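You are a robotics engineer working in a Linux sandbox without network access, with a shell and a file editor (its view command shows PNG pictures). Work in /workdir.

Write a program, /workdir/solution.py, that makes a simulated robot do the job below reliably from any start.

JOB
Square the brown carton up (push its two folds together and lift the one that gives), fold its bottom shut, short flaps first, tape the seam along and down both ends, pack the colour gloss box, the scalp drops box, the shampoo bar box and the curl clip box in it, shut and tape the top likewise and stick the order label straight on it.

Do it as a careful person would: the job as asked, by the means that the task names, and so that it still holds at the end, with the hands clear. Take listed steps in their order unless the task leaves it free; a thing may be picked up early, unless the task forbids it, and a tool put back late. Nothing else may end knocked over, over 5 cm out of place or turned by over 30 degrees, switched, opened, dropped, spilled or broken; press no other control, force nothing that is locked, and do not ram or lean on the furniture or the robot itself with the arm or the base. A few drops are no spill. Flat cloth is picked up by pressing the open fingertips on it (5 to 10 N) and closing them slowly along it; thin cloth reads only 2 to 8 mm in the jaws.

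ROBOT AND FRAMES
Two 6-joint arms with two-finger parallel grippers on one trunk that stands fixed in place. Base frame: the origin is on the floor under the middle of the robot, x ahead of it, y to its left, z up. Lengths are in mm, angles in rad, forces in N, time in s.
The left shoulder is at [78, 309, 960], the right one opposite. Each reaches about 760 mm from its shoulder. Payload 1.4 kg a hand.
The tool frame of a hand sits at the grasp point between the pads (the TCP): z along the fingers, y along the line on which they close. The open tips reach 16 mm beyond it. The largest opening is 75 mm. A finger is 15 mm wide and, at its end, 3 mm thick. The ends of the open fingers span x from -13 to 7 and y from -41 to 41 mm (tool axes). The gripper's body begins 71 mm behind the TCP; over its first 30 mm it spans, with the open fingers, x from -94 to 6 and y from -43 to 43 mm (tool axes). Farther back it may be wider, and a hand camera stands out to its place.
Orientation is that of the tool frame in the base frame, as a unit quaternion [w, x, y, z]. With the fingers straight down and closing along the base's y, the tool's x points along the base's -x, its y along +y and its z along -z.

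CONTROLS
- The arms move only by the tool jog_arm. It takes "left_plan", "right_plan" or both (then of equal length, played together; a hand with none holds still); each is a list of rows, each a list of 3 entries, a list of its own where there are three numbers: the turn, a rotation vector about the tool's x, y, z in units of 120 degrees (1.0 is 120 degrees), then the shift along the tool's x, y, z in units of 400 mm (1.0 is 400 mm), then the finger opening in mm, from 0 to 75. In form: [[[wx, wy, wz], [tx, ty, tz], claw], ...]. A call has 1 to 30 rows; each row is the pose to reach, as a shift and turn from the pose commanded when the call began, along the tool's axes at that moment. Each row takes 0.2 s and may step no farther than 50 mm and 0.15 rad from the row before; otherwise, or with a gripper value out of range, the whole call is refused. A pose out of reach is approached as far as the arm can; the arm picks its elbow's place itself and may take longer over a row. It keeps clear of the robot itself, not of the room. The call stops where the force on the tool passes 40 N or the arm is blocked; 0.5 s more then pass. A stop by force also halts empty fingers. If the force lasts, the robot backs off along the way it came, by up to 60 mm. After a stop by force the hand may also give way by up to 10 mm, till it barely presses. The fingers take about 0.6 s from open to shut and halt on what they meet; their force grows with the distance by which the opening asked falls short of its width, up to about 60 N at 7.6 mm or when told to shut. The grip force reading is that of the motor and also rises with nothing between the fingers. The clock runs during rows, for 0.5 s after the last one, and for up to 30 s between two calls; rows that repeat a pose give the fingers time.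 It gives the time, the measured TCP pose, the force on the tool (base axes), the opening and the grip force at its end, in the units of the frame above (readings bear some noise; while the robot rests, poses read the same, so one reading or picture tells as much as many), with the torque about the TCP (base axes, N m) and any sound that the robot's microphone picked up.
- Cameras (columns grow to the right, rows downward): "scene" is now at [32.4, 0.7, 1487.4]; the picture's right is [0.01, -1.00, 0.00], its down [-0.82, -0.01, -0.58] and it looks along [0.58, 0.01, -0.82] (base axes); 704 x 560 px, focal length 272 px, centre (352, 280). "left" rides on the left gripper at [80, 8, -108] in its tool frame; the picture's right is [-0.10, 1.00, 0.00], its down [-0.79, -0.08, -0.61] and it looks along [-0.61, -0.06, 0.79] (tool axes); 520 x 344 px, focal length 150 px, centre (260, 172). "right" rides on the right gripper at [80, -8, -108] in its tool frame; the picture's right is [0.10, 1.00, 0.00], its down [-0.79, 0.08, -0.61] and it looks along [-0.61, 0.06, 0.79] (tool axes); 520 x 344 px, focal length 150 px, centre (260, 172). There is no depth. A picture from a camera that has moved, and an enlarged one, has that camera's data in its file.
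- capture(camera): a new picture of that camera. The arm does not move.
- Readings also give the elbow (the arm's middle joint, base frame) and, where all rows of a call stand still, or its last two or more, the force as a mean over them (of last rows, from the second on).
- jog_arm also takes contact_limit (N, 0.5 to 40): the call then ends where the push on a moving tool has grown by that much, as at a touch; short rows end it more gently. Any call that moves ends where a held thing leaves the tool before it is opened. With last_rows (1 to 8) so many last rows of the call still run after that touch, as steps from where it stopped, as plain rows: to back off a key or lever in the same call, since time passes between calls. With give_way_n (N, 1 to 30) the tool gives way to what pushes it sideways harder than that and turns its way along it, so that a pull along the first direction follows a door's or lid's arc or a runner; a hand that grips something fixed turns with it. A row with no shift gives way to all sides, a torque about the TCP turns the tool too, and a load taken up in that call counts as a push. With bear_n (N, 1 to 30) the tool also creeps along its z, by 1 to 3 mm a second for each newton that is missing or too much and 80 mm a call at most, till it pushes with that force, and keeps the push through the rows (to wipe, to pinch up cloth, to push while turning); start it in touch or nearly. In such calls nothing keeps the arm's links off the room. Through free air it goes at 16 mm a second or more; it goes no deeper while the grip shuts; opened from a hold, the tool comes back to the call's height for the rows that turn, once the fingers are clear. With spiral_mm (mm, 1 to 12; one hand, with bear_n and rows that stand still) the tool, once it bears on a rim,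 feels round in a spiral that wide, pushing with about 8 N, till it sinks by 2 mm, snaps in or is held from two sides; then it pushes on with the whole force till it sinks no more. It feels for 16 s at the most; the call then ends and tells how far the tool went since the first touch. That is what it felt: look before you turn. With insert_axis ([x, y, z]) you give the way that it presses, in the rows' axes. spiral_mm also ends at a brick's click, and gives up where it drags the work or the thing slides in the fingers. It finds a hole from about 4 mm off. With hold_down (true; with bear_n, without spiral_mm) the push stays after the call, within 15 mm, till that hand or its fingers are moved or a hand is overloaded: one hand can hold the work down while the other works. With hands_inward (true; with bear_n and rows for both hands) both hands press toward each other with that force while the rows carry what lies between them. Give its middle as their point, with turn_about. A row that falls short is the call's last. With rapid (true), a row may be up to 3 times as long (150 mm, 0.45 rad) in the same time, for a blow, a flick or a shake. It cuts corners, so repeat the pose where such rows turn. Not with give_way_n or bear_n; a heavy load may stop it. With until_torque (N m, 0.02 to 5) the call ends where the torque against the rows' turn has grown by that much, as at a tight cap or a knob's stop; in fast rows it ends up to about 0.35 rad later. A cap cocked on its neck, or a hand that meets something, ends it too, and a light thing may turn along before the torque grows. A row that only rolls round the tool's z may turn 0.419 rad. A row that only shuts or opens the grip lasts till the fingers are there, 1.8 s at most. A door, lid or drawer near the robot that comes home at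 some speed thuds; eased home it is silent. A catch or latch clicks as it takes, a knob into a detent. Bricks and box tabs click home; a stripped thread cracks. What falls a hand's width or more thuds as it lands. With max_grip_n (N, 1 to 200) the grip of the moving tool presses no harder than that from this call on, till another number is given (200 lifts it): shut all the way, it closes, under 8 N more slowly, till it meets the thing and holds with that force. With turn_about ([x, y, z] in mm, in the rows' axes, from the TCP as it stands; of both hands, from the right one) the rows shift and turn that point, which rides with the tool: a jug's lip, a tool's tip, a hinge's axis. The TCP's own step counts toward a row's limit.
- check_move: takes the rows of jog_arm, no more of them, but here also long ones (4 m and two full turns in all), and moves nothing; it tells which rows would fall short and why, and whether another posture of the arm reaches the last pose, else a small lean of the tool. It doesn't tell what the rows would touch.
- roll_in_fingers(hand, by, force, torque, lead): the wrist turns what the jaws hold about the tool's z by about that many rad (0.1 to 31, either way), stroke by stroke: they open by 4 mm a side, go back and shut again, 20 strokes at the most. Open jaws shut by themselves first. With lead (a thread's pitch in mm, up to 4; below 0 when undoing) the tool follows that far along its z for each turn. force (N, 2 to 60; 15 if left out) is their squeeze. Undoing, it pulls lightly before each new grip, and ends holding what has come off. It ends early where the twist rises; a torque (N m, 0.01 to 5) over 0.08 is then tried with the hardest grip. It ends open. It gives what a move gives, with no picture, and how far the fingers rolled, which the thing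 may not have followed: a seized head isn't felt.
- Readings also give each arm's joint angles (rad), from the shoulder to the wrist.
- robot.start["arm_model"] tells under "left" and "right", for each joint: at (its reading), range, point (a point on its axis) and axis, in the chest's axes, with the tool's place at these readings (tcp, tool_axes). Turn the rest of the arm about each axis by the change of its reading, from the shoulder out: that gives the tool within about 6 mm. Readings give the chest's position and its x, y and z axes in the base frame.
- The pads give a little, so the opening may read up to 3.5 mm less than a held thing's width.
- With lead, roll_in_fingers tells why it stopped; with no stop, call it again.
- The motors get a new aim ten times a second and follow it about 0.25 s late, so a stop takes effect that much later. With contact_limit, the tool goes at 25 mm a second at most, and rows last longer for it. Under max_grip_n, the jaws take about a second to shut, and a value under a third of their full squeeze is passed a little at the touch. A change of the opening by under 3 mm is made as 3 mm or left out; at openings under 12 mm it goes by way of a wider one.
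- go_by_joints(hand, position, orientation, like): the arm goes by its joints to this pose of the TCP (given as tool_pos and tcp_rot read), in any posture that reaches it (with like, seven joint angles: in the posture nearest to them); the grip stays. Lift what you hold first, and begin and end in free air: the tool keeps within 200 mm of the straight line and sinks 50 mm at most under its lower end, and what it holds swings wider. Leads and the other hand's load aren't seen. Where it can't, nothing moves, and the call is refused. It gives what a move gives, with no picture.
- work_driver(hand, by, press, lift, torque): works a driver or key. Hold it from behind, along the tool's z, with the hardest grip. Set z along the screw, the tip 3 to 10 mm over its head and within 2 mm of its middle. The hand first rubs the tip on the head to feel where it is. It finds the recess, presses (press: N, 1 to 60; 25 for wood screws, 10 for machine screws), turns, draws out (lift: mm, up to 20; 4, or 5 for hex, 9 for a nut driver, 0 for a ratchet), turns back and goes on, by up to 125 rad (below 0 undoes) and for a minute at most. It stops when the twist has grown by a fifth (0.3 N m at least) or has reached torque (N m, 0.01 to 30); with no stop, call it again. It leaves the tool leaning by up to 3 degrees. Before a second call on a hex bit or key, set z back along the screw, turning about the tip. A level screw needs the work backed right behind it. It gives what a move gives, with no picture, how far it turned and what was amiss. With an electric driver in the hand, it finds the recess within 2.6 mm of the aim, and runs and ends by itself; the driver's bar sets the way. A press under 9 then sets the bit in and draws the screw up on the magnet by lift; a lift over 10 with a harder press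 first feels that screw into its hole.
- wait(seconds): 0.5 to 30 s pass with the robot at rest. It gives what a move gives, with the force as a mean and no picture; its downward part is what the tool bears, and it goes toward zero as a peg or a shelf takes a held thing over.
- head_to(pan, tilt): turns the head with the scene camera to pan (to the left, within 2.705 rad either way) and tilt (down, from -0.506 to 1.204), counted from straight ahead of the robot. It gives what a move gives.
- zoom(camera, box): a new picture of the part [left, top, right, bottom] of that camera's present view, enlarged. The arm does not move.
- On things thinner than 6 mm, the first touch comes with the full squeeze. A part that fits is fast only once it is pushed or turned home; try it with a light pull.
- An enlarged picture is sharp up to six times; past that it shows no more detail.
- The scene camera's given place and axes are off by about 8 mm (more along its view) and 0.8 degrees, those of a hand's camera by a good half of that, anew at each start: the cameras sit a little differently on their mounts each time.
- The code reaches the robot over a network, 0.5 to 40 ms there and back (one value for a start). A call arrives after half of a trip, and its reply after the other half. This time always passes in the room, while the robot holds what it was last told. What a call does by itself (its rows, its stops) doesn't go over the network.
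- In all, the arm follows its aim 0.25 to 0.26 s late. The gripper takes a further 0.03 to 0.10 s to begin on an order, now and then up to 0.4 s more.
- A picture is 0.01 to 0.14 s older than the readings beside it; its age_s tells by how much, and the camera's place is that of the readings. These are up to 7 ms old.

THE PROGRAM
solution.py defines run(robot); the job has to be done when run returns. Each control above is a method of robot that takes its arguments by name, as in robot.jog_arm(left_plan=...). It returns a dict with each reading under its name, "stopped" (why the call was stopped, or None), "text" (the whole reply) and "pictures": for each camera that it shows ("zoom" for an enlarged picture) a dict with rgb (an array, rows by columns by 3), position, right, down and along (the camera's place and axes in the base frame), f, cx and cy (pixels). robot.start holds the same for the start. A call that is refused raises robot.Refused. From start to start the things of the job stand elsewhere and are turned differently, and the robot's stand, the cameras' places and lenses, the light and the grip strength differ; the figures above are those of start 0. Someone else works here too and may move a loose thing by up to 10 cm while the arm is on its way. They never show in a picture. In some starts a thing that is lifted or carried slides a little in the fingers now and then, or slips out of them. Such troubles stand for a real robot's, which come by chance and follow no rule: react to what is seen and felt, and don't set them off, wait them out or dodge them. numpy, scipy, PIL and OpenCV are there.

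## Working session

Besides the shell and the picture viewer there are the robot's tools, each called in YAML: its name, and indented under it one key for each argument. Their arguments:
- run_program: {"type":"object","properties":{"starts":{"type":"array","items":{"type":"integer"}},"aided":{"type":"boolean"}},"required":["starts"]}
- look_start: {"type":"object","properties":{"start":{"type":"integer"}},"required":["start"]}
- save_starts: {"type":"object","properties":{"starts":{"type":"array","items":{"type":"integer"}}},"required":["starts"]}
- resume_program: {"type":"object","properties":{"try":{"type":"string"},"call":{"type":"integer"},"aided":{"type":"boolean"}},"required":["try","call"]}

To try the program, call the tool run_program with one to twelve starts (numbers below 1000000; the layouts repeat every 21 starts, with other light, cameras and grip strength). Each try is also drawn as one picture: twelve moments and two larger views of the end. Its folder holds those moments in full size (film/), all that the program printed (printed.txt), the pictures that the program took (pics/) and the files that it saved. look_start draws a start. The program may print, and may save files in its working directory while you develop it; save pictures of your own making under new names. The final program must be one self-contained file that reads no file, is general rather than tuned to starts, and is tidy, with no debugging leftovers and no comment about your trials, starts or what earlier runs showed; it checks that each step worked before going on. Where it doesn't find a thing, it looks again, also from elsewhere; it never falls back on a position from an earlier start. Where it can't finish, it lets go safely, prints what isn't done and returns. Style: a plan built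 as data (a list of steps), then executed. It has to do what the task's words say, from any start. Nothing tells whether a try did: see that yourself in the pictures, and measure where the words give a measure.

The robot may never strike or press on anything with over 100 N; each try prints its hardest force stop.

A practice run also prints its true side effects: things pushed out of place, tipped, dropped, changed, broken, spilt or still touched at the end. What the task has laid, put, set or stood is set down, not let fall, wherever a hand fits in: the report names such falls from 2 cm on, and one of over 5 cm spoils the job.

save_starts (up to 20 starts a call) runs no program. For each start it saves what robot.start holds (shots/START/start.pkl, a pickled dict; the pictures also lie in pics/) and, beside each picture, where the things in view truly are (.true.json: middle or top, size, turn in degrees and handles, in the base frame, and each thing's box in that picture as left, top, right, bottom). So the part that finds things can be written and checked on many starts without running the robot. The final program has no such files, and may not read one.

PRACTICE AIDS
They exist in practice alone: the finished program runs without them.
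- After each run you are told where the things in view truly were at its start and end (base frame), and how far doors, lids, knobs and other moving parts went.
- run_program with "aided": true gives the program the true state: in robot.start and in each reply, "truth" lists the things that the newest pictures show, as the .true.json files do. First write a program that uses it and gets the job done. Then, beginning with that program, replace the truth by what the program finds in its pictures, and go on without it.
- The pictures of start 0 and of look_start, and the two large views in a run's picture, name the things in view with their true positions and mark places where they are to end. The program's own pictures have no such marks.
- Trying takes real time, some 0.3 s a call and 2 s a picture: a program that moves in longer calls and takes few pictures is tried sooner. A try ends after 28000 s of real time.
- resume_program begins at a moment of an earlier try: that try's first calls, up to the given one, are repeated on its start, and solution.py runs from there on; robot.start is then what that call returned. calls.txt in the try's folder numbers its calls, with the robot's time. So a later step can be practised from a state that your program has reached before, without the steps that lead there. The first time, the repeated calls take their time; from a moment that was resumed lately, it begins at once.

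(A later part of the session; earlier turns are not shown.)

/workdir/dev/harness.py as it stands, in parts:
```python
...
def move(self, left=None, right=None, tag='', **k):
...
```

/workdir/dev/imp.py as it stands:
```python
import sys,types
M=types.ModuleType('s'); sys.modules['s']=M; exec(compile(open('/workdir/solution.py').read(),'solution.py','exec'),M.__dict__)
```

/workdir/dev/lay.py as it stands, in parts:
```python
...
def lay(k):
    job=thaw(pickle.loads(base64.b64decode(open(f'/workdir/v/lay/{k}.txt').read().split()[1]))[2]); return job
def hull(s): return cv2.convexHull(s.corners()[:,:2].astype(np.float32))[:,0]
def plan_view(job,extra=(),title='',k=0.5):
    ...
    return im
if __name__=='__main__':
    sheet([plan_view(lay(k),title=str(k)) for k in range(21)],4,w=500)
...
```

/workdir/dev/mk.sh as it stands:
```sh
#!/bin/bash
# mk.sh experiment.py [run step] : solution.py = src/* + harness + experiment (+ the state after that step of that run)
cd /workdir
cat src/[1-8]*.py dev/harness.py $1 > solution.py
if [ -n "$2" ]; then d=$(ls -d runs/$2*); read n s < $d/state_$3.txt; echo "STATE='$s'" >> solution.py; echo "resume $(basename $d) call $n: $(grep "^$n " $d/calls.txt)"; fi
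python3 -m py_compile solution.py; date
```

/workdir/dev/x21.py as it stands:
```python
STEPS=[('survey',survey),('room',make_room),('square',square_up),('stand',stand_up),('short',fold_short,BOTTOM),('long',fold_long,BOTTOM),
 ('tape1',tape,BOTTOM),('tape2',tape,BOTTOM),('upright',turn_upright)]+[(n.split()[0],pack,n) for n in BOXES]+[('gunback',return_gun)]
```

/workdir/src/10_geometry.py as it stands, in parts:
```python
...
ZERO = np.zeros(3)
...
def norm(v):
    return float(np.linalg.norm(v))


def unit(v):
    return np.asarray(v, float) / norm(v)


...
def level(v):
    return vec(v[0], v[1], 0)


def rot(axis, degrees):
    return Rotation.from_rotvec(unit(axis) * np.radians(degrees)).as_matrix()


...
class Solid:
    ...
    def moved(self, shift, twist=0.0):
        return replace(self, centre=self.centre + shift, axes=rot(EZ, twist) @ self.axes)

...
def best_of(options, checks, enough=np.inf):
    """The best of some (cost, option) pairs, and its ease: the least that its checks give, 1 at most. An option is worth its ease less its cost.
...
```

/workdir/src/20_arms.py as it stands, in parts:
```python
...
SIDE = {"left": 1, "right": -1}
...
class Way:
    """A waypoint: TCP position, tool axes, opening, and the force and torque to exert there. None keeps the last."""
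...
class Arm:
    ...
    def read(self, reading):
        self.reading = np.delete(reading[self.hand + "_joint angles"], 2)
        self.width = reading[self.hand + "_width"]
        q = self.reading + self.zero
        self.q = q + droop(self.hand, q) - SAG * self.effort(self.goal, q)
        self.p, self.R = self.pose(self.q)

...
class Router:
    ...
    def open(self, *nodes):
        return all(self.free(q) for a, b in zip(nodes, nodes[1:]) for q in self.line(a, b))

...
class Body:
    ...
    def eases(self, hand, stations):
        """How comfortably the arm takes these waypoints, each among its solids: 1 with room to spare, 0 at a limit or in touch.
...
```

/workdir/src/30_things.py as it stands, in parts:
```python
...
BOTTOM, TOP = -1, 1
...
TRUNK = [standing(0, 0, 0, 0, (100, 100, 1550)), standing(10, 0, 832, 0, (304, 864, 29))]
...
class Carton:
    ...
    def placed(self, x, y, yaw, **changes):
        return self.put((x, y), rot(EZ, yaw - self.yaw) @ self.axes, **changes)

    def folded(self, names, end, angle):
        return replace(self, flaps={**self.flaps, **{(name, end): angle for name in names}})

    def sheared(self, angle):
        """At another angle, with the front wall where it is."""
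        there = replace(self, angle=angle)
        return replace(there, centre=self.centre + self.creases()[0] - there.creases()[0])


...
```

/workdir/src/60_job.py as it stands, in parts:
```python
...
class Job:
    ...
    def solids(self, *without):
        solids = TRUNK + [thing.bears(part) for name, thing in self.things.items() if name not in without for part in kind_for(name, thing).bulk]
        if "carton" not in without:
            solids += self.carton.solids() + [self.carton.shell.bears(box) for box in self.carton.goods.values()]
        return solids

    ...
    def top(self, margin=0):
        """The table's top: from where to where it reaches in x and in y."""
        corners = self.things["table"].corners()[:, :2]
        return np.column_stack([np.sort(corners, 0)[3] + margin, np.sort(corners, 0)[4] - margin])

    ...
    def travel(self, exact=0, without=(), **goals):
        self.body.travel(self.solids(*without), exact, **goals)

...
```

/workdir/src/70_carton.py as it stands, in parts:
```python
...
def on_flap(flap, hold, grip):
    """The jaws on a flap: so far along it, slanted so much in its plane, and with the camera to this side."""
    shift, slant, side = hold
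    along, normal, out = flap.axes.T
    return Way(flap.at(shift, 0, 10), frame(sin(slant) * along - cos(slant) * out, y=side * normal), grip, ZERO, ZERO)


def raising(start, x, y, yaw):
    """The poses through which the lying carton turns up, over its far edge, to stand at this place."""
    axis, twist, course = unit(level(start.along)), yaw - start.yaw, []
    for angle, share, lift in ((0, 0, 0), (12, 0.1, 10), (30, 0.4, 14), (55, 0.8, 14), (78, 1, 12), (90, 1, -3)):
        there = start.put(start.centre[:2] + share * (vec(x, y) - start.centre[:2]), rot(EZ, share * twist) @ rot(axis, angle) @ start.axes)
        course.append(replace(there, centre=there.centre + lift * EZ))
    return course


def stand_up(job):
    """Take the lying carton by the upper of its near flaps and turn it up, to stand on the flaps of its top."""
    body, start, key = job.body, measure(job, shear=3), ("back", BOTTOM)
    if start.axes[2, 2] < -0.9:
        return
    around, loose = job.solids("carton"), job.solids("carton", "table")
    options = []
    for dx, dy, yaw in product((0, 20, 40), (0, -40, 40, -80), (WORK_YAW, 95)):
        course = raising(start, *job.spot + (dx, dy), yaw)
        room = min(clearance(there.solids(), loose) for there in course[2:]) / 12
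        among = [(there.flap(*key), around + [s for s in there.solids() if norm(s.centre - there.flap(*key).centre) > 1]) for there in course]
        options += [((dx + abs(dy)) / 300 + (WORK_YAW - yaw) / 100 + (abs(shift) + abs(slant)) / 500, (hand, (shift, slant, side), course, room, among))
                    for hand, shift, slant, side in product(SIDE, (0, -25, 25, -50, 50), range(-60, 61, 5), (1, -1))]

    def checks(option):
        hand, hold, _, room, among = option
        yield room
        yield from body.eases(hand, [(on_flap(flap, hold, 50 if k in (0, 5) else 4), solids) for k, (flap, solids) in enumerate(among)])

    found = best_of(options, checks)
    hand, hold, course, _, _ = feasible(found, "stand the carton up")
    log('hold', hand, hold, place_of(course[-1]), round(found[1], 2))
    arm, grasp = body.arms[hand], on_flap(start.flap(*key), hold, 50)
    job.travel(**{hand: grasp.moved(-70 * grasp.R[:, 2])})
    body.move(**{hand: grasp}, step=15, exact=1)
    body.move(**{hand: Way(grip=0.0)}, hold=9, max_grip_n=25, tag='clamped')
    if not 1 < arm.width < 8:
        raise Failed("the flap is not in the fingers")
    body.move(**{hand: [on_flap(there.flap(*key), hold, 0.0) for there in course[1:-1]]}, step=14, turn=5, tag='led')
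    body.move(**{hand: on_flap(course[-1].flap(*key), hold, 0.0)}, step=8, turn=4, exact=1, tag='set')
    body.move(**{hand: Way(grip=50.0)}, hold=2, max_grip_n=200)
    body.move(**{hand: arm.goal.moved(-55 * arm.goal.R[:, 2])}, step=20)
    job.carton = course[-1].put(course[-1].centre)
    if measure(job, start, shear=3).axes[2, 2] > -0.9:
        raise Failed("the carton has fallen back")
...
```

```bash
cd /workdir && cat dev/harness.py; python3 dev/lay.py 2>&1 | tail -22
```

```text
# ================================================================ development harness
import pickle, base64, time, traceback, json
np.set_printoptions(precision=1, suppress=True, linewidth=200)


def log(*a):
    with open('out.txt', 'a') as f: print(*a, file=f)


class Proxy:
    def __init__(self, robot, n=0):
        self.r, self.n, self.start, self.Refused = robot, n, robot.start, robot.Refused
        self.truth = robot.start.get('truth'); self.read = {k: list(map(float, np.atleast_1d(v))) for k, v in robot.start.items() if k.startswith(('left_', 'right_'))}
    def __getattr__(self, name):
        f = getattr(self.r, name)
        def call(**k):
            self.n += 1
            out = f(**k)
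            if 'left_tool_pos' in out: self.read = {k: list(map(float, np.atleast_1d(v))) for k, v in out.items() if k.startswith(('left_', 'right_'))}
            if name in ('capture', 'zoom'):
                self.truth = out.get('truth')
                with open('truth.jsonl', 'a') as g: g.write(json.dumps(dict(n=self.n, call=name, args=k, read=self.read, truth=self.truth)) + '\n')
            if out.get('stopped'): log('  STOP', self.n, out['stopped'])
            return out
        return call
    def __reduce__(self): return (dict, ())


_move = Body.move
def move(self, left=None, right=None, tag='', **k):
    for h, ws in (('left', left), ('right', right)):
        if ws is not None:
            last = self.arms[h].goal; m = 9
            for w in ws if isinstance(ws, list) else [ws]:
                last = w.after(last); m = min(m, self.arms[h].margin(last))
            if m < 0.04: log('  !! reach', tag, h, round(m, 2))
    ok = _move(self, left, right, **k)
    if tag:
        for h, ws in (('left', left), ('right', right)):
            a = self.arms[h]
            if ws is not None: log(f"  {tag} #{self.robot.n} t={self.last['t']} {h[0]} tip={a.tip} e={a.p - a.goal.p} re={np.degrees(rotvec(a.R @ a.goal.R.T))} w={a.width}")
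    for h, ws in (('left', left), ('right', right)):
        a = self.arms[h]
        if ws is not None and not a.goal.force.any() and a.miss()[0] > (4.5 if k.get('exact') else 22):
            log(f"  ?? {tag} #{self.robot.n} {h[0]} e={a.p - a.goal.p} p={a.p} q={a.q.round(2).tolist()} dq={np.degrees(a.solve(a.goal) - a.q)} cmd={np.degrees(a.command - a.reading)} apart={apart(*[b.spheres(b.q, b.goal.grip) for b in self.arms.values()]):.0f} trunk={gaps(a.spheres(a.q, a.goal.grip), TRUNK).min():.0f}")
    return ok
Body.move = move


_nodes = Router.nodes
def nodes(self):
    out = _nodes(self)
    if out is None: log('  no route', self.arm.hand, [(int(g.argmin()), round(float(g.min()))) for _, g in self.ends], len(self.retreats(self.start)), len(self.retreats(self.end)), self.start.round(2).tolist(), self.end.round(2).tolist())
    return out
Router.nodes = nodes


def project(pic, X):
    d = np.asarray(X, float) - pic["position"]
    z = d @ pic["along"]
    return np.stack([pic["cx"] + pic["f"] * (d @ pic["right"]) / z, pic["cy"] + pic["f"] * (d @ pic["down"]) / z], -1)


def peek(job, X, size, cam='scene'):
    """zoom picture round X"""
    robot = job.body.robot
    if cam != 'scene' or getattr(job, '_scene', None) is None:
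        base = robot.capture(camera=cam)['pictures'][cam]
        base = dict(base, shape=base['rgb'].shape, rgb=None)
        if cam == 'scene': job._scene = base
    else: base = job._scene
    u, v = project(base, X); H, W = base['shape'][:2]
    w = min(W, size * base['f'] / ((np.array(X) - base['position']) @ base['along'])); h = w * H / W
    u = np.clip(u, w / 2, W - w / 2); v = np.clip(v, h / 2, H - h / 2)
    return robot.zoom(camera=cam, box=[int(u - w / 2), int(v - h / 2), int(u + w / 2), int(v + h / 2)])['pictures']['zoom']


def true_carton(truth, prior):
    T = {t['name'].replace('brown carton', '').strip(): t for t in truth if t['name'].startswith('brown carton')}
    c = replace(prior, flaps=dict(prior.flaps))
    for w in ('right', 'left', 'back'):
        if w + ' wall' in T: c.angle = T[w + ' wall']['now'] if w != 'back' else 180 - T['back wall']['now']
    for (w, e) in c.flaps:
        k = f"{w} {'top' if e > 0 else 'bottom'} flap"
        if k in T: c.flaps[w, e] = T[k]['now']
    def at(x): return replace(c, centre=c.centre + x[:3], axes=Rotation.from_rotvec(x[3:] / 100).as_matrix() @ c.axes)
    def res(x):
        m = at(x); r = [x * 0.01]
        for w in WALLS:
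            k = '' if w == 'front' else w + ' wall'
            if k in T: r.append(m.wall(w).centre - T[k]['centre'])
            for e in (-1, 1):
                k = f"{w} {'top' if e > 0 else 'bottom'} flap"
                if k in T: r.append(m.hinge(w, e)[0] - T[k]['pivot'])
        return np.concatenate(r)
    s = optimize.least_squares(res, np.zeros(6))
    return at(s.x), float(np.abs(s.fun).max()), T


def brief(c):
    return f"{c.centre} psi={c.yaw:.1f} ang={c.angle:.1f} " + ' '.join(f"{w[0]}{'bt'[e > 0]}={a:.0f}" for (w, e), a in c.flaps.items() if abs(a) > 2)


def see(job, tag='', size=620, snap=True):
    if snap: peek(job, job.carton.centre, size)
    if not job.body.robot.truth: return
    c, err, T = true_carton(job.body.robot.truth, job.carton)
    up = c.axes[:, np.argmax(np.abs(c.axes[2]))]; up = up * np.sign(up[2])
    log(f"  TRUE {tag} #{job.body.robot.n} {brief(c)} up={(up[:2]*57.3)} n={len(T)}")


_fit_carton = fit_carton
SCORES = []
def fit_carton(job, *a, **k):
    c, score = _fit_carton(job, *a, **k); SCORES.append(round(score, 2))
    return c, score


_measure = measure
def measure(job, *a, **k):
    was = job.carton; SCORES.clear()
    try: c = _measure(job, *a, **k)
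    except Failed: log('  unseen', SCORES); see(job, snap=False); raise
    log(f"  seen #{job.body.robot.n} {brief(c)} s={SCORES} moved={c.centre[:2] - was.centre[:2]} {wrap(c.yaw - was.yaw):.1f}")
    see(job, snap=False)
    return c


def seat_truth(job, seat):
    t = truth_of(job, job.held.name)
    if t: log('      true', t, 'est', job.body.arms[job.held.hand].tool.bears(seat).centre, 'was', job.body.arms[job.held.hand].tool.bears(job.held.seat).centre)


def truth_of(job, name):
    t = [t for t in job.body.robot.truth or [] if t['name'] == {GUN: 'red tape gun'}.get(name, name)]
    return t and (t[0]['centre'], t[0]['yaw'], t[0]['tilt'])


def run(robot):
    g = globals()
    first = 0
    if g.get('STATE'):
        first, n, job = pickle.loads(base64.b64decode(STATE))
        job = thaw(job); job.body.robot = Proxy(robot, n)
    else:
        job = Job(Proxy(robot))
    names = [s[0] for s in STEPS]
    if isinstance(first, str): first = names.index(first) + 1
    for name, step, *args in STEPS[first:]:
        t0 = time.process_time()
        try:
            attempt(job, step, args) if g.get('RETRY') else step(job, *args)
        except Exception:
            log(traceback.format_exc()[-700:]); print('failed in', name); return
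        log(f"== {name} done #{job.body.robot.n} t={job.body.last['t']} cpu={time.process_time() - t0:.1f}")
        job.body.last = {k: v for k, v in job.body.last.items() if k not in ('pictures', 'truth', 'arm_model')}
        with open(f'state_{name}.txt', 'w') as f:
            f.write(f"{job.body.robot.n} " + base64.b64encode(pickle.dumps((name, job.body.robot.n, freeze(job)))).decode())


def freeze(o):
    if isinstance(o, Proxy): return None
    if isinstance(o, Eyes): return ('__obj__', 'Eyes', freeze(dict(mounts=o.mounts, whole={k: replace(p, rgb=p.rgb.shape, hidden=None) for k, p in o.whole.items()})))
    if isinstance(o, np.ndarray): return ('__array__', o.tolist(), o.shape, str(o.dtype))
    if isinstance(o, dict): return {k: freeze(v) for k, v in o.items()}
    if isinstance(o, list): return [freeze(v) for v in o]
    if isinstance(o, tuple): return tuple(freeze(v) for v in o)
    if isinstance(o, np.generic): return o.item()
    if type(o).__name__ in globals() and hasattr(o, '__dict__'): return ('__obj__', type(o).__name__, freeze(vars(o)))
    return o


def thaw(o):
    if isinstance(o, tuple) and o and isinstance(o[0], str) and o[0] == '__array__': return np.array(o[1], o[3]).reshape(o[2])
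    if isinstance(o, tuple) and o and isinstance(o[0], str) and o[0] == '__obj__':
        x = object.__new__(globals()[o[1]]); x.__dict__.update(thaw(o[2]))
        if isinstance(x, Picture): x.rgb = np.zeros(x.rgb, np.uint8)
        if isinstance(x, Job) and hasattr(x, 'eyes'): x.eyes.body = x.body
        if isinstance(x, Body): x.left, x.right = x.arms['left'], x.arms['right']
        return x
    if isinstance(o, dict): return {k: thaw(v) for k, v in o.items()}
    if isinstance(o, list): return [thaw(v) for v in o]
    if isinstance(o, tuple): return tuple(thaw(v) for v in o)
    return o



Traceback (most recent call last):
  File "/workdir/dev/lay.py", line 18, in <module>
    sheet([plan_view(lay(k),title=str(k)) for k in range(21)],4,w=500)
           ~~~~~~~~~^^^^^^^^^^^^^^^^^^^^^
  File "/workdir/dev/lay.py", line 11, in plan_view
    for s in borne(KINDS[n].bulk,t): cv2.polylines(im,[px(hull(s))],True,col.get(n,(0,0,0)),1,cv2.LINE_AA)
             ^^^^^
NameError: name 'borne' is not defined. Did you mean: 'None'?
```

```bash
cd /workdir && sed -i 's/for s in borne(KINDS\[n\].bulk,t)/for s in map(t.bears,KINDS[n].bulk)/' dev/lay.py && python3 dev/lay.py 2>&1 | tail -22; cat dev/data.py; cat dev/last.sh; cat dev/replay.py
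```

```text
0 edge 395 left 333 carton [ 491. -277.   95.] gun [ 585. -540.    4.] label [735.  89.  12.] leaf [ 886. -365.    7.]
1 edge 258 left 487 carton [ 405. -142.  114.] gun [ 494. -399.   17.] label [637. 177.   6.] leaf [ 827. -133.   -0.]
2 edge 243 left 433 carton [ 411. -159.   72.] gun [ 456. -485.   -1.] label [608. 120.   4.] leaf [ 782. -222.   -9.]
3 edge 342 left 381 carton [ 469. -257.   77.] gun [ 563. -553.   20.] label [668. 136.  -8.] leaf [ 871. -255.   -3.]
4 edge 239 left 378 carton [ 401. -243.   95.] gun [ 486. -576.    5.] label [578. 135.   9.] leaf [ 685. -250.   -5.]
5 edge 340 left 331 carton [ 530. -271.   90.] gun [ 556. -588.   10.] label [678.  30.   0.] leaf [ 859. -289.    0.]
6 edge 341 left 327 carton [ 478. -317.   85.] gun [ 583. -608.   17.] label [701.  75. -33.] leaf [ 902. -259.   -6.]
7 edge 251 left 426 carton [ 389. -150.  108.] gun [ 463. -520.   12.] label [622. 127. -20.] leaf [ 750. -245.    2.]
8 edge 351 left 382 carton [ 492. -145.   87.] gun [ 695. -554.   -7.] label [709. 130. -11.] leaf [ 837. -180.   -1.]
9 edge 341 left 377 carton [ 527. -219.   90.] gun [ 550. -537.    9.] label [676.  80.  -1.] leaf [ 853. -240.    0.]
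10 edge 291 left 322 carton [ 442. -366.   80.] gun [ 580. -625.    7.] label [599. -16.   5.] leaf [ 858. -266.    4.]
11 edge 238 left 331 carton [ 430. -270.   90.] gun [ 454. -587.   10.] label [580.  31.   0.] leaf [ 761. -289.    0.]
12 edge 245 left 384 carton [ 438. -219.   90.] gun [ 463. -541.   10.] label [586.  82.   0.] leaf [ 768. -238.   -0.]
13 edge 245 left 276 carton [ 405. -309.   98.] gun [ 443. -642.   -8.] label [591.  40.  -3.] leaf [ 764. -377.   -8.]
14 edge 343 left 381 carton [ 524. -225.   96.] gun [ 577. -558.   -7.] label [706. 126.  -4.] leaf [ 833. -207.    9.]
15 edge 300 left 380 carton [ 464. -253.   65.] gun [ 538. -562.    1.] label [656.  56.  21.] leaf [ 837. -293.    0.]
16 edge 289 left 331 carton [ 450. -264.  117.] gun [ 523. -589.    9.] label [664.  37.  -5.] leaf [ 807. -323.    1.]
17 edge 244 left 479 carton [ 420. -146.   89.] gun [ 451. -429.    7.] label [617. 175.  -9.] leaf [ 776. -176.    5.]
18 edge 347 left 380 carton [ 459. -228.   92.] gun [ 578. -482.   13.] label [703.  63.  -8.] leaf [ 884. -290.   -6.]
19 edge 244 left 322 carton [ 420. -306.   74.] gun [ 504. -627.   -4.] label [610.  69.  11.] leaf [ 729. -276.  -15.]
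20 edge 345 left 431 carton [ 487. -176.   93.] gun [ 576. -479.   -2.] label [693. 104.   6.] leaf [ 862. -225.   -1.]
exec(open('/workdir/dev/imp.py').read())
from s import *
import json,glob,time,pickle,os,sys
from PIL import Image
def rundir(run): return f"/workdir/runs/{run}" if os.path.isdir(f"/workdir/runs/{run}") else glob.glob(f"/workdir/runs/{run}*")[0]
def load(run):
    d=rundir(run)
    rows=[json.loads(l) for l in open(d+'/truth.jsonl')]
    fs=sorted(glob.glob(d+'/pics/*.png'),key=lambda f:int(os.path.basename(f).split('_')[0])); fs=[f for f in fs if not os.path.basename(f).startswith('000')]
    out=[]; k=0
    for r in rows:
        want='zoom' if r['call']=='zoom' else r['args']['camera']
        while not fs[k].endswith(want+'.png'): k+=1
        f=fs[k]; k+=1
        j=json.load(open(f[:-4]+'.json')); j['rgb']=np.array(Image.open(f).convert('RGB'))
        out.append(dict(name=os.path.basename(f)[:-4],cam=r['args']['camera'],shot=j,read=r['read'],truth=r['truth'],n=r['n'],call=r['call']))
    return out
class Still:
    def __init__(s,start): s.start=start
def start_of(run):
    d=rundir(run); P={}
    for c in ('scene','left','right'):
        j=json.load(open(f'{d}/pics/000_{c}.json')); j['rgb']=np.array(Image.open(f'{d}/pics/000_{c}.png').convert('RGB')); P[c]=j
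    return P
def restore(run,step='cal'):
    import base64
    n,s=open(rundir(run)+f'/state_{step}.txt').read().split()
    return thaw(pickle.loads(base64.b64decode(s))[2])
def placed(job,d):
    job.body.take(scalars(d['read'])); p=job.eyes.placed(Picture.given(d['cam'],d['shot'])); return replace(p,hidden=p.covered(job.body.spheres()))
def draw(im,pic,solids,col=(255,0,0),k=1):
    for s in solids:
        c=s.corners()
        if pic.depth(c).min()<20: continue
        u=(pic.pixels(c)+.5)*k-.5
        for bit in (1,2,4):
            for i in range(8):
                if not i&bit: cv2.line(im,tuple((u[i]*16).astype(int).tolist()),tuple((u[i|bit]*16).astype(int).tolist()),col,1,cv2.LINE_AA,4)
    return im
def sheet(ims,cols,name='a',w=None):
    w=w or 1500//cols; ims=[cv2.resize(i,(w,int(w*i.shape[0]/i.shape[1])),interpolation=cv2.INTER_AREA) for i in ims]; h=max(i.shape[0] for i in ims)
    W=np.zeros((h*((len(ims)+cols-1)//cols),w*cols,3),np.uint8)
    for k,i in enumerate(ims): W[k//cols*h:k//cols*h+i.shape[0],k%cols*w:(k%cols+1)*w]=i
    Image.fromarray(W).save(f'/workdir/v/{name}.png')
def scalars(r): return {k:(v[0] if len(v)==1 else v) for k,v in r.items()}
RUNS=['060_start0','061_start1','060_start2']+[f'061_start{k}' for k in range(3,14)]+['060_start20']

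def traced(pic,solids,k=2,box=None,col=(0,255,255)):
    im=cv2.resize(pic.rgb,None,fx=k,fy=k,interpolation=cv2.INTER_CUBIC); t=Tracing(pic,solids,[],None,3)
    for a,r in zip(t.at,t.run): cv2.line(im,tuple((((a-r/4+.5)*k-.5)*16).astype(int).tolist()),tuple((((a+r/4+.5)*k-.5)*16).astype(int).tolist()),col,1,cv2.LINE_AA,4)
    if box and len(t.at):
        c=(t.at.min(0)+t.at.max(0))/2*k; h=np.ptp(t.at,axis=0).max()*k*.6+6
        im=cv2.getRectSubPix(im,(int(2*h),int(2*h)),tuple(c.tolist()))
    return im
#!/bin/bash
# usage: last.sh ncols scale [first count] ; montage of zooms of last run
d=$(ls -d /workdir/runs/*/ | tail -1); [ -n "$RUN" ] && d=/workdir/runs/$RUN/
python3 - "$d" "$@" <<'PY'
import sys,glob,os
from PIL import Image, ImageDraw
d=sys.argv[1]; n=int(sys.argv[2]); s=float(sys.argv[3])
fs=sorted(glob.glob(d+'pics/*zoom.png'))
if len(sys.argv)>4:
    a=int(sys.argv[4]); fs=fs[a:]
    if len(sys.argv)>5: fs=fs[:int(sys.argv[5])]
w=int(704*s); h=max(int(w*Image.open(f).height/Image.open(f).width) for f in fs)
W=Image.new('RGB',(w*n,h*((len(fs)+n-1)//n)))
for j,f in enumerate(fs):
    im=Image.open(f).convert("RGB"); im=im.rotate(180) if im.width==520 and os.environ.get("FLIP") else im; im=im.resize((w,int(im.height*w/im.width)),Image.LANCZOS); ImageDraw.Draw(im).text((3,3),f.split('/')[-1][:-9],fill=(0,255,255))
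    W.paste(im,(w*(j%n),h*(j//n)))
W.save('/workdir/v/a.png'); print(d,len(fs))
PY
"""survey() on the saved pictures of run 060/061; saves /workdir/v/lay/K.txt (state)"""
exec(open('/workdir/dev/data.py').read())
import base64
os.makedirs('/workdir/v/lay',exist_ok=True); os.chdir('/tmp')
for run in RUNS[int(sys.argv[1])::2]:
    D=load(run); job=restore(run,'cal'); t=time.time(); L=[]; M.log=lambda *a:L.append(a)
    job.things={}; job.carton=Carton(ZERO, np.column_stack([EY, EZ, EX]), 2.0); job.held=None; vars(job).pop('gun',None); last=job.body.last
    for h,a in job.body.arms.items():
        a.zero,a.shift=np.zeros(6),ZERO; d=D[4 if h=='left' else 14]; g=Picture.given(h,d['shot']); p,R=chain(h,np.delete(d['read'][h+'_joint angles'],2))[:2]; job.eyes.mounts[h]=((g.p-p)@R,R.T@g.R)
    job.eyes.mounts['scene']=(ZERO,np.eye(3))
    def look_round(job):
        shots=[]
        for d in D[1:24]:
            p=placed(job,d); shots.append((p,job.body.arms[p.camera].reading if p.camera in SIDE else None,landmarks(p)))
        job.body.take(last); return calibrate(job.eyes,shots)
    M.look_round=look_round; job.eyes.look=lambda c:(lambda p:(job.body.take(last),p)[1])(placed(job,D[0]))
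    try: survey(job)
    except Failed as e: print(run,e,L)
    del job.eyes.look
    T=json.load(open(rundir(run)+'/layout.json'))
    print(run,[l[1] for l in L if l[0]=='rises'],[l[2] for l in L if 'confirm' in l[0]],np.array([job.things[n].centre[:2]-T[n]['centre'][:2] for n in BOXES]).T.round(0).tolist(),round(time.time()-t),flush=True)
    open(f'/workdir/v/lay/{run[9:]}.txt','w').write('0 '+base64.b64encode(pickle.dumps(('survey',0,freeze(job)))).decode())
```

View /workdir/v/a.png

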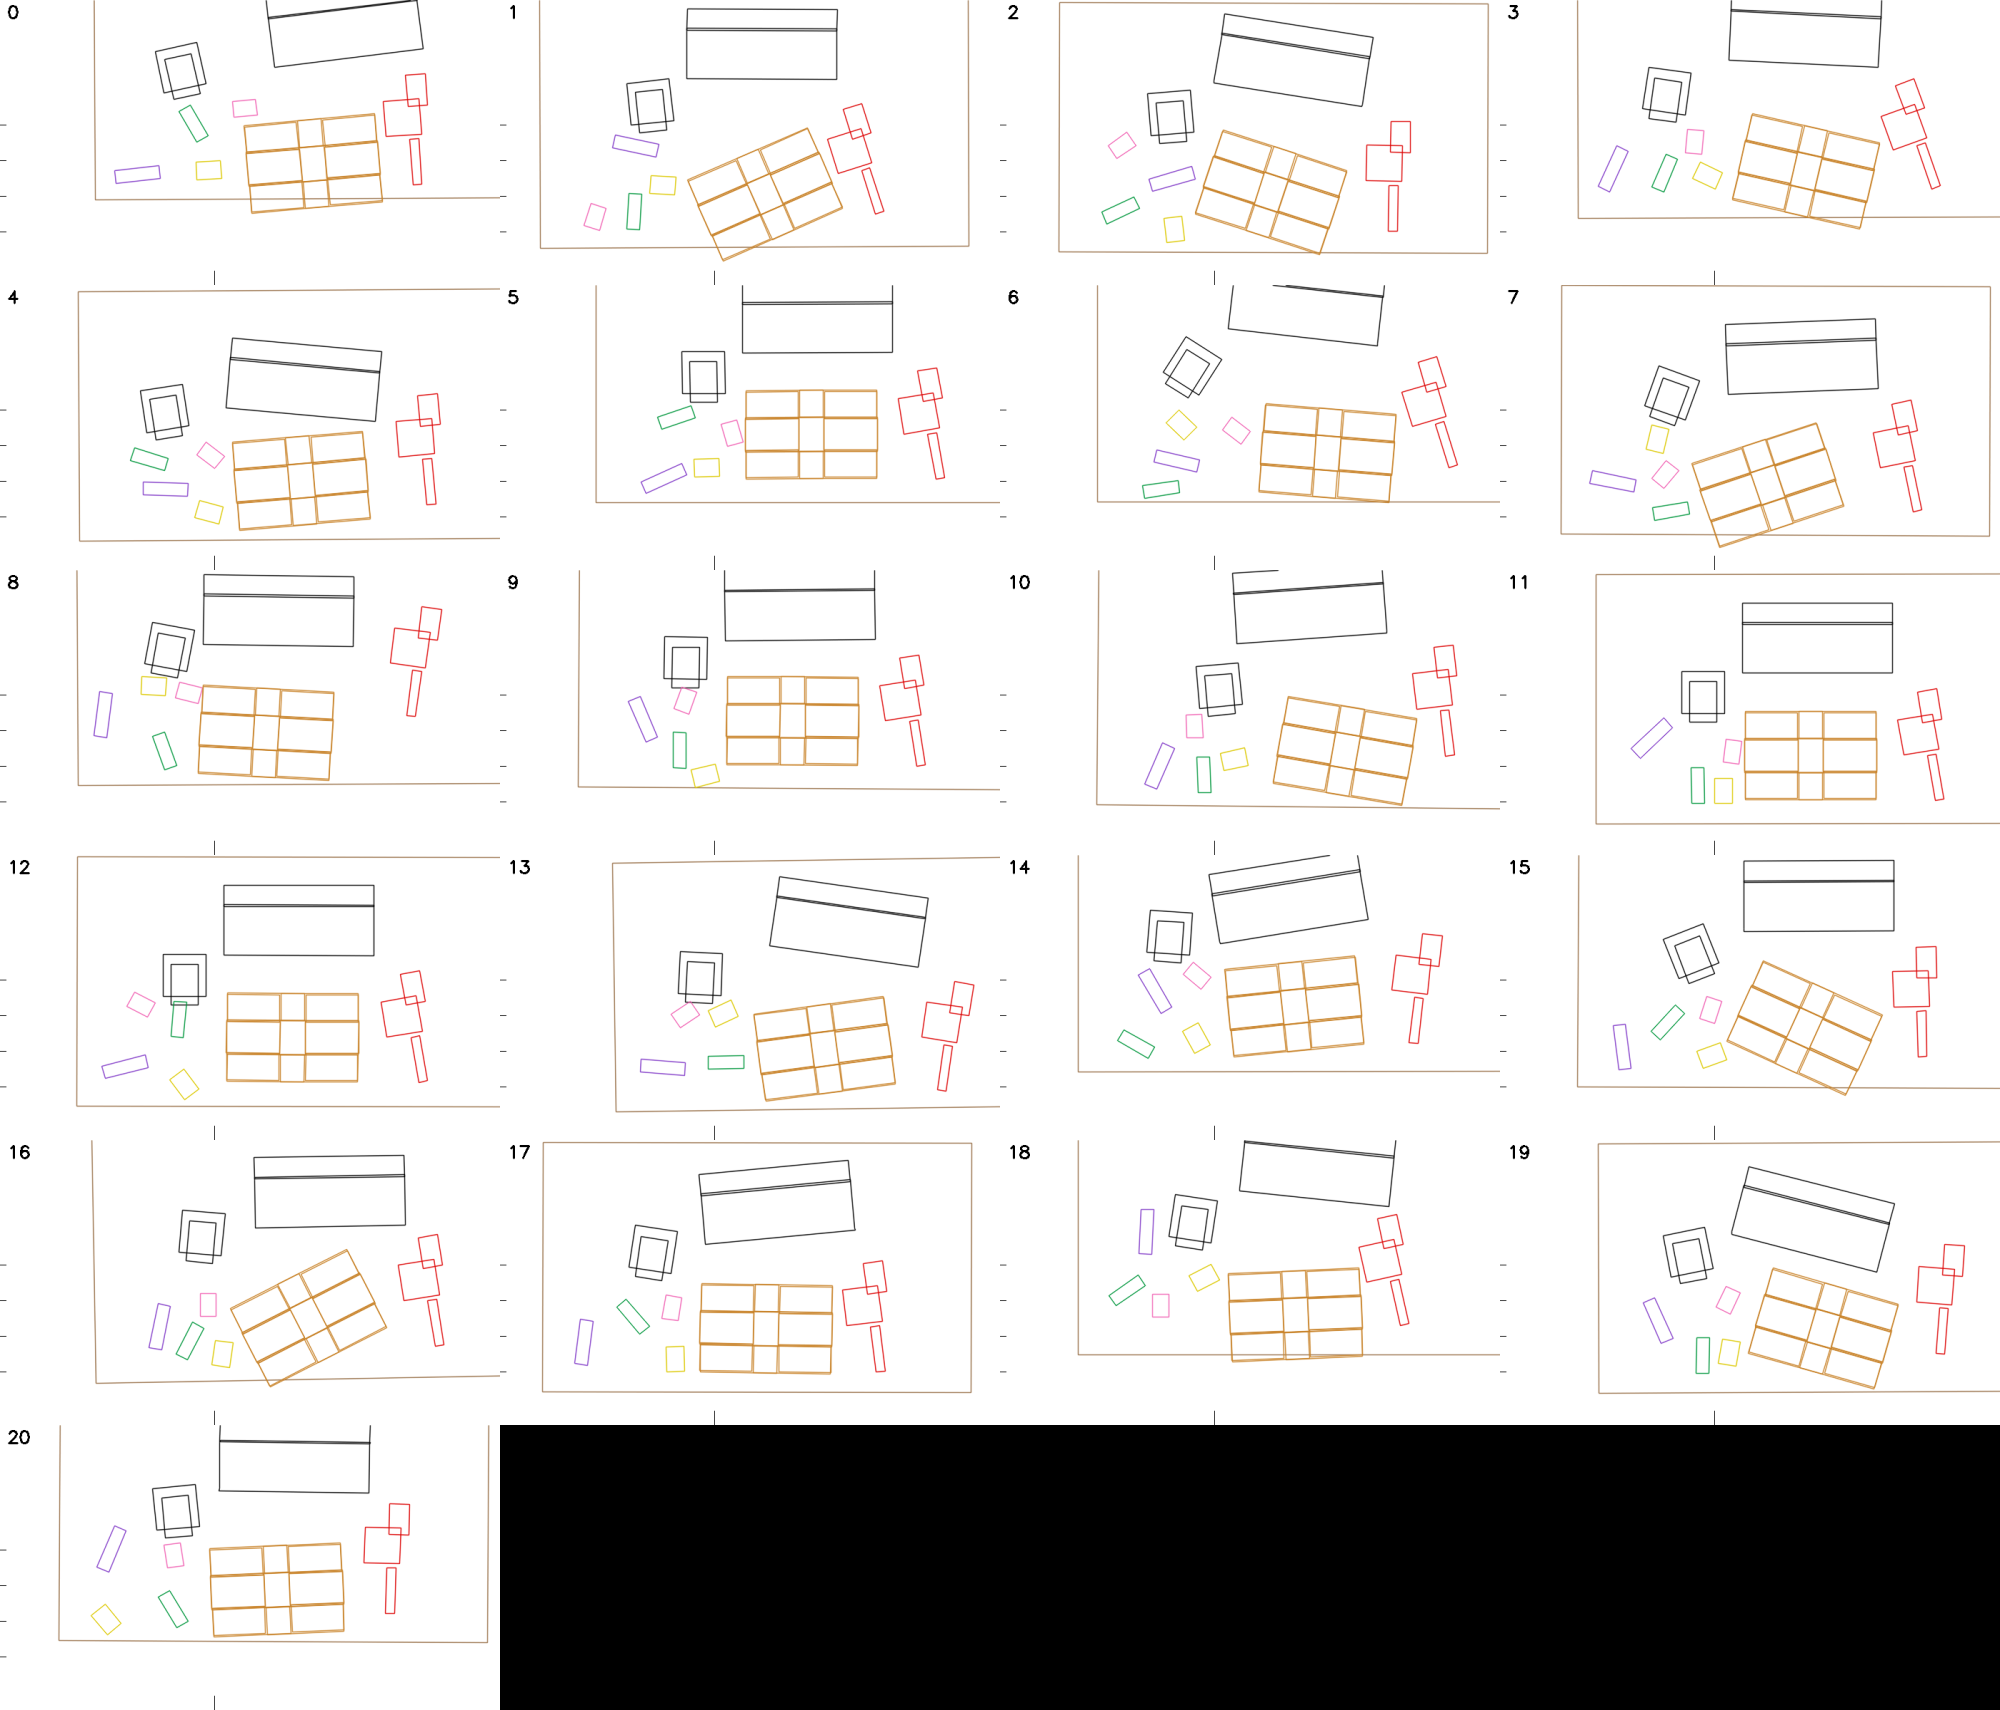

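```bash
cd /workdir && cat dev/imp.py && cat > /tmp/m1.py <<'EOF'
exec(open('/workdir/dev/lay.py').read().split("if __name__")[0])
job=lay(12); body=job.body
for a in body.arms.values(): a.zero=np.zeros(6); a.shift=ZERO
flat=job.carton; key=('back',BOTTOM)
around=TRUNK+[job.things['table']]
def ease_at(x,y,yaw,lead,goal):
    start=flat.sheared(90).placed(x,y,yaw); axis=unit(level(start.along))
    course=raising(start,*goal)
    angs=(0,12,30,55,78,90)
    among=[(there.flap(*key), around + [s for s in there.solids() if norm(s.centre - there.flap(*key).centre) > 1]) for there in course]
    def checks(o):
        hand,hold=o; st=[]
        for k,(flap,sol) in enumerate(among):
            w=on_flap(flap,hold,50 if k in(0,5) else 4); w=replace(w,R=rot(axis,max(lead-angs[k],0))@w.R); st.append((w,sol))
        yield from body.eases(hand,st)
    return best_of([((abs(s)+abs(sl))/2000,(h,(s,sl,sd))) for h in SIDE for s in (0,-30,30,-55,55) for sl in range(-60,61,10) for sd in (1,-1)],checks)
for lead in (0,15,28):
  for yaw in (75,90):
    print('lead',lead,'yaw',yaw)
    for x in (400,430,460,500,540):
        print('  ',x,' '.join((lambda r:f"{r[1]:5.2f}{r[0][0][0]}{r[0][1]}".replace(' ','').ljust(20))(ease_at(x,y,yaw,lead,(max(420,x-60),-150,105))) for y in (-80,-130,-180,-230)))
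EOF
OMP_NUM_THREADS=1 timeout 550 python3 /tmp/m1.py
```

```text
import sys,types
M=types.ModuleType('s'); sys.modules['s']=M; exec(compile(open('/workdir/solution.py').read(),'solution.py','exec'),M.__dict__)
lead 0 yaw 75Traceback (most recent call last):
  File "/tmp/m1.py", line 21, in <module>
    print('  ',x,' '.join((lambda r:f"{r[1]:5.2f}{r[0][0][0]}{r[0][1]}".replace(' ','').ljust(20))(ease_at(x,y,yaw,lead,(max(420,x-60),-150,105))) for y in (-80,-130,-180,-230)))
                 ~~~~~~~~^^^^^^^^^^^^^^^^^^^^^^^^^^^^^^^^^^^^^^^^^^^^^^^^^^^^^^^^^^^^^^^^^^^^^^^^^^^^^^^^^^^^^^^^^^^^^^^^^^^^^^^^^^^^^^^^^^^^^^^^^^^^^^^^^^^^^^^^^^^^^^^^^^^^^^^^
  File "/tmp/m1.py", line 21, in <genexpr>
    print('  ',x,' '.join((lambda r:f"{r[1]:5.2f}{r[0][0][0]}{r[0][1]}".replace(' ','').ljust(20))(ease_at(x,y,yaw,lead,(max(420,x-60),-150,105))) for y in (-80,-130,-180,-230)))
                                                                                                   ~~~~~~~^^^^^^^^^^^^^^^^^^^^^^^^^^^^^^^^^^^^^^^
  File "/tmp/m1.py", line 7, in ease_at
    start=flat.sheared(90).placed(x,y,yaw); axis=unit(level(start.along))
          ~~~~~~~~~~~~^^^^
  File "solution.py", line 703, in sheared
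    there = replace(self, angle=angle)
    return _replace(obj, **changes)
    changes[f.name] = getattr(self, f.name)
                      ~~~~~~~^^^^^^^^^^^^^^
AttributeError: 'Carton' object has no attribute 'goods'
```

```bash
cd /workdir && python3 - <<'EOF'
s=open('dev/lay.py').read()
s=s.replace("[2]); return job\n","[2])\n    for a,v in dict(spot=None,lane=None,gun_home=None,taped=set()).items(): vars(job).setdefault(a,v)\n    vars(job.carton).setdefault('goods',{}); return job\n",1)
open('dev/lay.py','w').write(s)
EOF
OMP_NUM_THREADS=1 timeout 550 python3 /tmp/m1.py
```

```text
lead 0 yaw 75
   400 -0.55r(0,0,-1)       -0.39l(30,60,1)      -0.22l(0,60,1)       -0.01l(-30,60,1)    
   430 -0.49l(55,60,1)      -0.01l(55,60,1)      0.27l(55,60,1)       0.38l(55,60,1)      
   460 -0.24r(55,10,-1)     0.16l(55,60,1)       0.53l(55,60,1)       0.53l(55,60,1)      
   500 0.01l(55,60,1)       0.30l(55,60,1)       0.31l(-30,60,1)      0.69l(-30,50,1)     
   540 -0.01l(-30,60,1)     0.28l(-30,60,1)      0.43l(-55,50,1)      0.79l(-55,50,1)     
lead 0 yaw 90
   400 -0.55l(30,50,1)      -0.55l(0,50,1)       -0.55l(0,50,1)       -0.55l(0,50,1)      
   430 -0.37l(55,60,1)      -0.29l(55,60,1)      -0.22l(55,60,1)      -0.16l(55,60,1)     
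   460 0.05l(55,60,1)       0.42l(55,60,1)       0.53l(55,60,1)       0.53l(55,60,1)      
   500 0.29l(55,60,1)       0.30l(55,60,1)       0.52l(-30,50,1)      0.78l(-30,50,1)     
   540 -0.09l(0,60,1)       0.27l(-30,60,1)      0.53l(-55,50,1)      0.79l(-55,50,1)     
lead 15 yaw 75
   400 0.44r(-55,-30,1)     0.77l(-30,40,1)      1.00l(-55,40,1)      1.00l(-55,40,1)     
   430 0.51l(-30,40,1)      0.84l(-30,40,1)      1.00l(-55,40,1)      1.00l(-55,40,1)     
   460 0.69l(-30,40,1)      0.90l(-55,40,1)      1.00l(-55,40,1)      1.00l(-55,40,1)     
   500 0.87l(-55,40,1)      1.00l(-55,40,1)      1.00l(-55,40,1)      1.00l(-55,40,1)     
   540 0.79l(-55,50,1)      0.79l(-55,50,1)      0.79l(-55,50,1)      0.79l(-55,50,1)     
lead 15 yaw 90
   400 0.84l(-30,40,1)      0.94l(-55,40,1)      0.94l(-55,40,1)      0.79l(-55,50,1)     
   430 0.84l(-30,40,1)      1.00l(-55,40,1)      1.00l(-55,40,1)      1.00l(-55,40,1)     
   460 0.84l(-30,40,1)      1.00l(-55,40,1)      1.00l(-55,40,1)      1.00l(-55,40,1)     
   500 0.97l(-55,40,1)      1.00l(-55,40,1)      1.00l(-55,40,1)      1.00l(-55,40,1)     
   540 0.79l(-55,50,1)      0.79l(-55,50,1)      0.79l(-55,50,1)      0.79l(-55,50,1)     
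lead 28 yaw 75
   400 1.00l(-55,40,1)      1.00l(-55,40,1)      1.00l(-55,40,1)      1.00l(-55,40,1)     
   430 1.00l(-55,40,1)      1.00l(-55,40,1)      1.00l(-55,40,1)      1.00l(-55,40,1)     
   460 1.00l(-55,40,1)      1.00l(-55,40,1)      1.00l(-55,40,1)      1.00l(-55,40,1)     
   500 1.00l(-55,40,1)      1.00l(-55,40,1)      1.00l(-55,40,1)      1.00l(-55,40,1)     
   540 0.79l(-55,50,1)      0.79l(-55,50,1)      0.79l(-55,50,1)      0.79l(-55,50,1)     
lead 28 yaw 90
   400 1.00l(-55,40,1)      1.00l(-55,40,1)      1.00l(-55,40,1)      1.00l(-55,40,1)     
   430 1.00l(-55,40,1)      1.00l(-55,40,1)      1.00l(-55,40,1)      1.00l(-55,40,1)     
   460 1.00l(-55,40,1)      1.00l(-55,40,1)      1.00l(-55,40,1)      1.00l(-55,40,1)     
   500 1.00l(-55,40,1)      1.00l(-55,40,1)      1.00l(-55,40,1)      1.00l(-55,40,1)     
   540 0.79l(-55,50,1)      0.79l(-55,50,1)      0.79l(-55,50,1)      0.79l(-55,50,1)     
```

```bash
cd /workdir && python3 - <<'EOF'
s=open('src/70_carton.py').read()
s=s.replace("((0, 0, 0), (12, 0.1, 10), (30, 0.4, 14)","((0, 0, 0), (15, 0.1, 10), (30, 0.4, 14)")
s=s.replace('''    """Take the lying carton by the upper of its near flaps and turn it up, to stand on the flaps of its top."""''',
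'''    """Take the lying carton by the upper of its near flaps, bending that up a little, and turn it up to stand on the flaps of its top."""''')
s=s.replace('''        course = raising(start, *job.spot + (dx, dy), yaw)
''','''        course = raising(start, *job.spot + (dx, dy), yaw)
        course[0] = start.folded(["back"], BOTTOM, -15)
''')
s=s.replace("for hand, shift, slant, side in product(SIDE, (0, -25, 25, -50, 50), range(-60, 61, 5), (1, -1))]","for hand, shift, slant, side in product(SIDE, (0, -25, 25, -50, 50), range(-60, 61, 10), (1, -1))]")
s=s.replace('''    arm, grasp = body.arms[hand], on_flap(start.flap(*key), hold, 50)
    job.travel(**{hand: grasp.moved(-70 * grasp.R[:, 2])})
    body.move(**{hand: grasp}, step=15, exact=1)
    body.move(**{hand: Way(grip=0.0)}, hold=9, max_grip_n=25, tag='clamped')
''','''    arm, grasp = body.arms[hand], on_flap(course[0].flap(*key), hold, 0.0)
    round_it = replace(on_flap(start.flap(*key), hold, 50), R=grasp.R)
    job.travel(**{hand: round_it.moved(-70 * grasp.R[:, 2])})
    body.move(**{hand: round_it}, step=15, exact=1)
    body.move(**{hand: grasp}, hold=9, max_grip_n=25, tag='clamped')
''')
open('src/70_carton.py','w').write(s)
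EOF
dev/mk.sh dev/x21.py; export OMP_NUM_THREADS=1; time python3 dev/fake.py 12; cut -c1-220 /tmp/fake/12/out.txt | grep -v '^  [a-z]* #' | tail -50
```

```text
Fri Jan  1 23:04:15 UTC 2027
failed in colour
carry shampoo bar box left [ 0.  0. 14.] [0.0, 0.0, -1.0] [305.8  83.4 -52.8] -> [435.  335.7  95.4]
== room done #18 t=34.2 cpu=2.0
lay [ 437.7 -219.3   89.6] -> [ 407.7 -219.3   75. ] 0.6
aim 1.0 [('l', 1.0, [0.16, -0.13, -0.98], [0.86, 0.5, 0.07]), ('r', 1.0, [0.0, 0.0, -1.0], [-1.0, 0.0, 0.0])]
== square done #49 t=109.2 cpu=11.2
hold left (-50, 40, 1) [ 420. -110.  105.] 1.0
  no route left [(16, -1), (1, 14)] 1 7 [1.22, 0.67, 1.99, -0.17, 1.87, -0.59] [0.98, 0.41, 2.74, -1.38, 1.58, -1.4]
== stand done #57 t=127.0 cpu=2.5
aim 1.0 [('l', 1.0, [-0.06, -0.58, -0.81], [-0.48, -0.69, 0.54]), ('r', 1.0, [0.0, 0.41, -0.91], [0.0, 0.91, 0.41])]
aim 1.0 [('l', 1.0, [-0.06, -0.58, -0.81], [-0.48, -0.69, 0.54]), ('r', 1.0, [0.0, 0.41, -0.91], [0.0, 0.91, 0.41])]
aim 0.43 [('l', np.float64(0.44), [0.18, -0.56, -0.81], [-0.44, 0.69, -0.57]), ('r', np.float64(0.43), [0.2, 0.35, -0.91], [-0.46, -0.79, -0.41])]
== short done #78 t=175.0 cpu=4.0
aim 1.0 [('l', 1.0, [0.18, -0.56, -0.81], [0.88, 0.46, -0.12]), ('r', 1.0, [0.18, 0.56, -0.81], [-0.98, 0.06, -0.18])]
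aim 0.86 [('l', np.float64(0.86), [0.13, -0.73, -0.67], [0.89, 0.39, -0.25]), ('r', 1.0, [0.0, 0.41, -0.91], [-0.87, 0.46, 0.2])]
== long done #92 t=210.9 cpu=4.5
carry tape gun right [-50.  -17.5  -4. ] [0.0, 0.0, -1.0] [ 462.5 -540.5   10.1] -> [ 462.5 -540.5   30. ]
aim 1.0 [('l', 1.0, [0.15, -0.55, -0.82], [-0.21, 0.79, -0.57])]
== tape1 done #150 t=342.9 cpu=2.4
aim 1.0 [('l', 1.0, [0.35, -0.2, -0.91], [-0.94, -0.04, -0.35]), ('r', 1.0, [0.13, 0.73, -0.67], [-0.99, 0.06, -0.13])]
aim 1.0 [('l', 1.0, [0.35, -0.2, -0.91], [-0.94, -0.04, -0.35]), ('r', 1.0, [0.13, 0.73, -0.67], [-0.99, 0.06, -0.13])]
aim 1.0 [('l', 1.0, [0.18, -0.56, -0.81], [-0.98, -0.06, -0.18]), ('r', 1.0, [0.06, 0.86, -0.5], [-0.88, 0.28, 0.38])]
aim 1.0 [('l', 1.0, [0.18, -0.56, -0.81], [-0.98, -0.06, -0.18]), ('r', 1.0, [0.06, 0.86, -0.5], [-0.88, 0.28, 0.38])]
aim 1.0 [('l', 1.0, [0.18, -0.56, -0.81], [-0.98, -0.06, -0.18]), ('r', 1.0, [0.2, 0.35, -0.91], [-0.98, 0.04, -0.2])]
aim 1.0 [('l', 1.0, [0.18, -0.56, -0.81], [-0.98, -0.06, -0.18]), ('r', 1.0, [0.2, 0.35, -0.91], [-0.98, 0.04, -0.2])]
aim 1.0 [('l', 1.0, [0.15, -0.55, -0.82], [-0.21, 0.79, -0.57])]
== tape2 done #224 t=508.7 cpu=4.8
aim 0.14 [('l', np.float64(0.14), [0.7, -0.25, -0.67], [-0.67, -0.57, -0.48]), ('r', np.float64(0.25), [0.18, 0.56, -0.81], [-0.82, -0.37, -0.44])]
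aim 0.12 [('l', np.float64(0.12), [0.57, -0.48, -0.67], [-0.81, -0.16, -0.57]), ('r', np.float64(0.35), [0.0, 0.41, -0.91], [-0.87, 0.46, 0.2])]
aim 0.61 [('l', np.float64(0.61), [0.57, -0.48, -0.67], [-0.81, -0.16, -0.57]), ('r', np.float64(0.8), [0.18, 0.56, -0.81], [-0.98, 0.06, -0.18])]
aim 1.0 [('l', 1.0, [-0.0, -0.41, -0.91], [-1.0, 0.0, 0.0]), ('r', 1.0, [0.2, 0.35, -0.91], [-0.98, 0.04, -0.2])]
aim 1.0 [('l', 1.0, [-0.0, -0.41, -0.91], [-1.0, 0.0, 0.0]), ('r', 1.0, [0.2, 0.35, -0.91], [-0.98, 0.04, -0.2])]
aim 0.61 [('l', np.float64(0.61), [0.57, -0.48, -0.67], [-0.81, -0.16, -0.57]), ('r', np.float64(0.8), [0.18, 0.56, -0.81], [-0.98, 0.06, -0.18])]
aim -0.0 [('l', -0.0, [0.2, -0.35, -0.91], [-0.04, -0.94, 0.35]), ('r', np.float64(0.4), [0.37, 0.64, -0.67], [-0.72, -0.25, -0.64])]
aim 0.46 [('l', np.float64(0.46), [0.37, -0.64, -0.67], [-0.72, 0.25, -0.64]), ('r', 0.49, [-0.2, 0.35, -0.91], [0.52, 0.83, 0.2])]
aim 1.0 [('l', 1.0, [0.57, -0.48, -0.67], [-0.78, -0.57, -0.25]), ('r', 1.0, [0.13, 0.73, -0.67], [-0.99, 0.06, -0.13])]
aim 1.0 [('l', 1.0, [-0.06, -0.58, -0.81], [-0.85, -0.39, 0.35]), ('r', 1.0, [0.2, 0.35, -0.91], [-0.04, 0.94, 0.35])]
aim 1.0 [('l', 1.0, [-0.06, -0.58, -0.81], [-0.85, -0.39, 0.35]), ('r', 1.0, [0.2, 0.35, -0.91], [-0.04, 0.94, 0.35])]
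aim 1.0 [('l', 1.0, [0.57, -0.48, -0.67], [-0.78, -0.57, -0.25]), ('r', 1.0, [0.13, 0.73, -0.67], [-0.99, 0.06, -0.13])]
== upright done #261 t=572.6 cpu=8.4
carry colour gloss box left [ 0.  0. 17.] [0.0, 0.0, -1.0] [355.6 249.2  14.4] -> [410.  260.7  83.6]
Traceback (most recent call last):
  File "solution.py", line 2284, in run
    attempt(job, step, args) if g.get('RETRY') else step(job, *args)
                                                    ~~~~^^^^^^^^^^^^
  File "solution.py", line 2125, in pack
    how = feasible(plan_packing(job, name), f"pack the {name}")
  File "solution.py", line 1231, in feasible
    raise Failed(f"no way to {what}")
solution.Failed: no way to pack the colour gloss box

real	0m44.985s
user	0m44.832s
sys	0m0.064s
```

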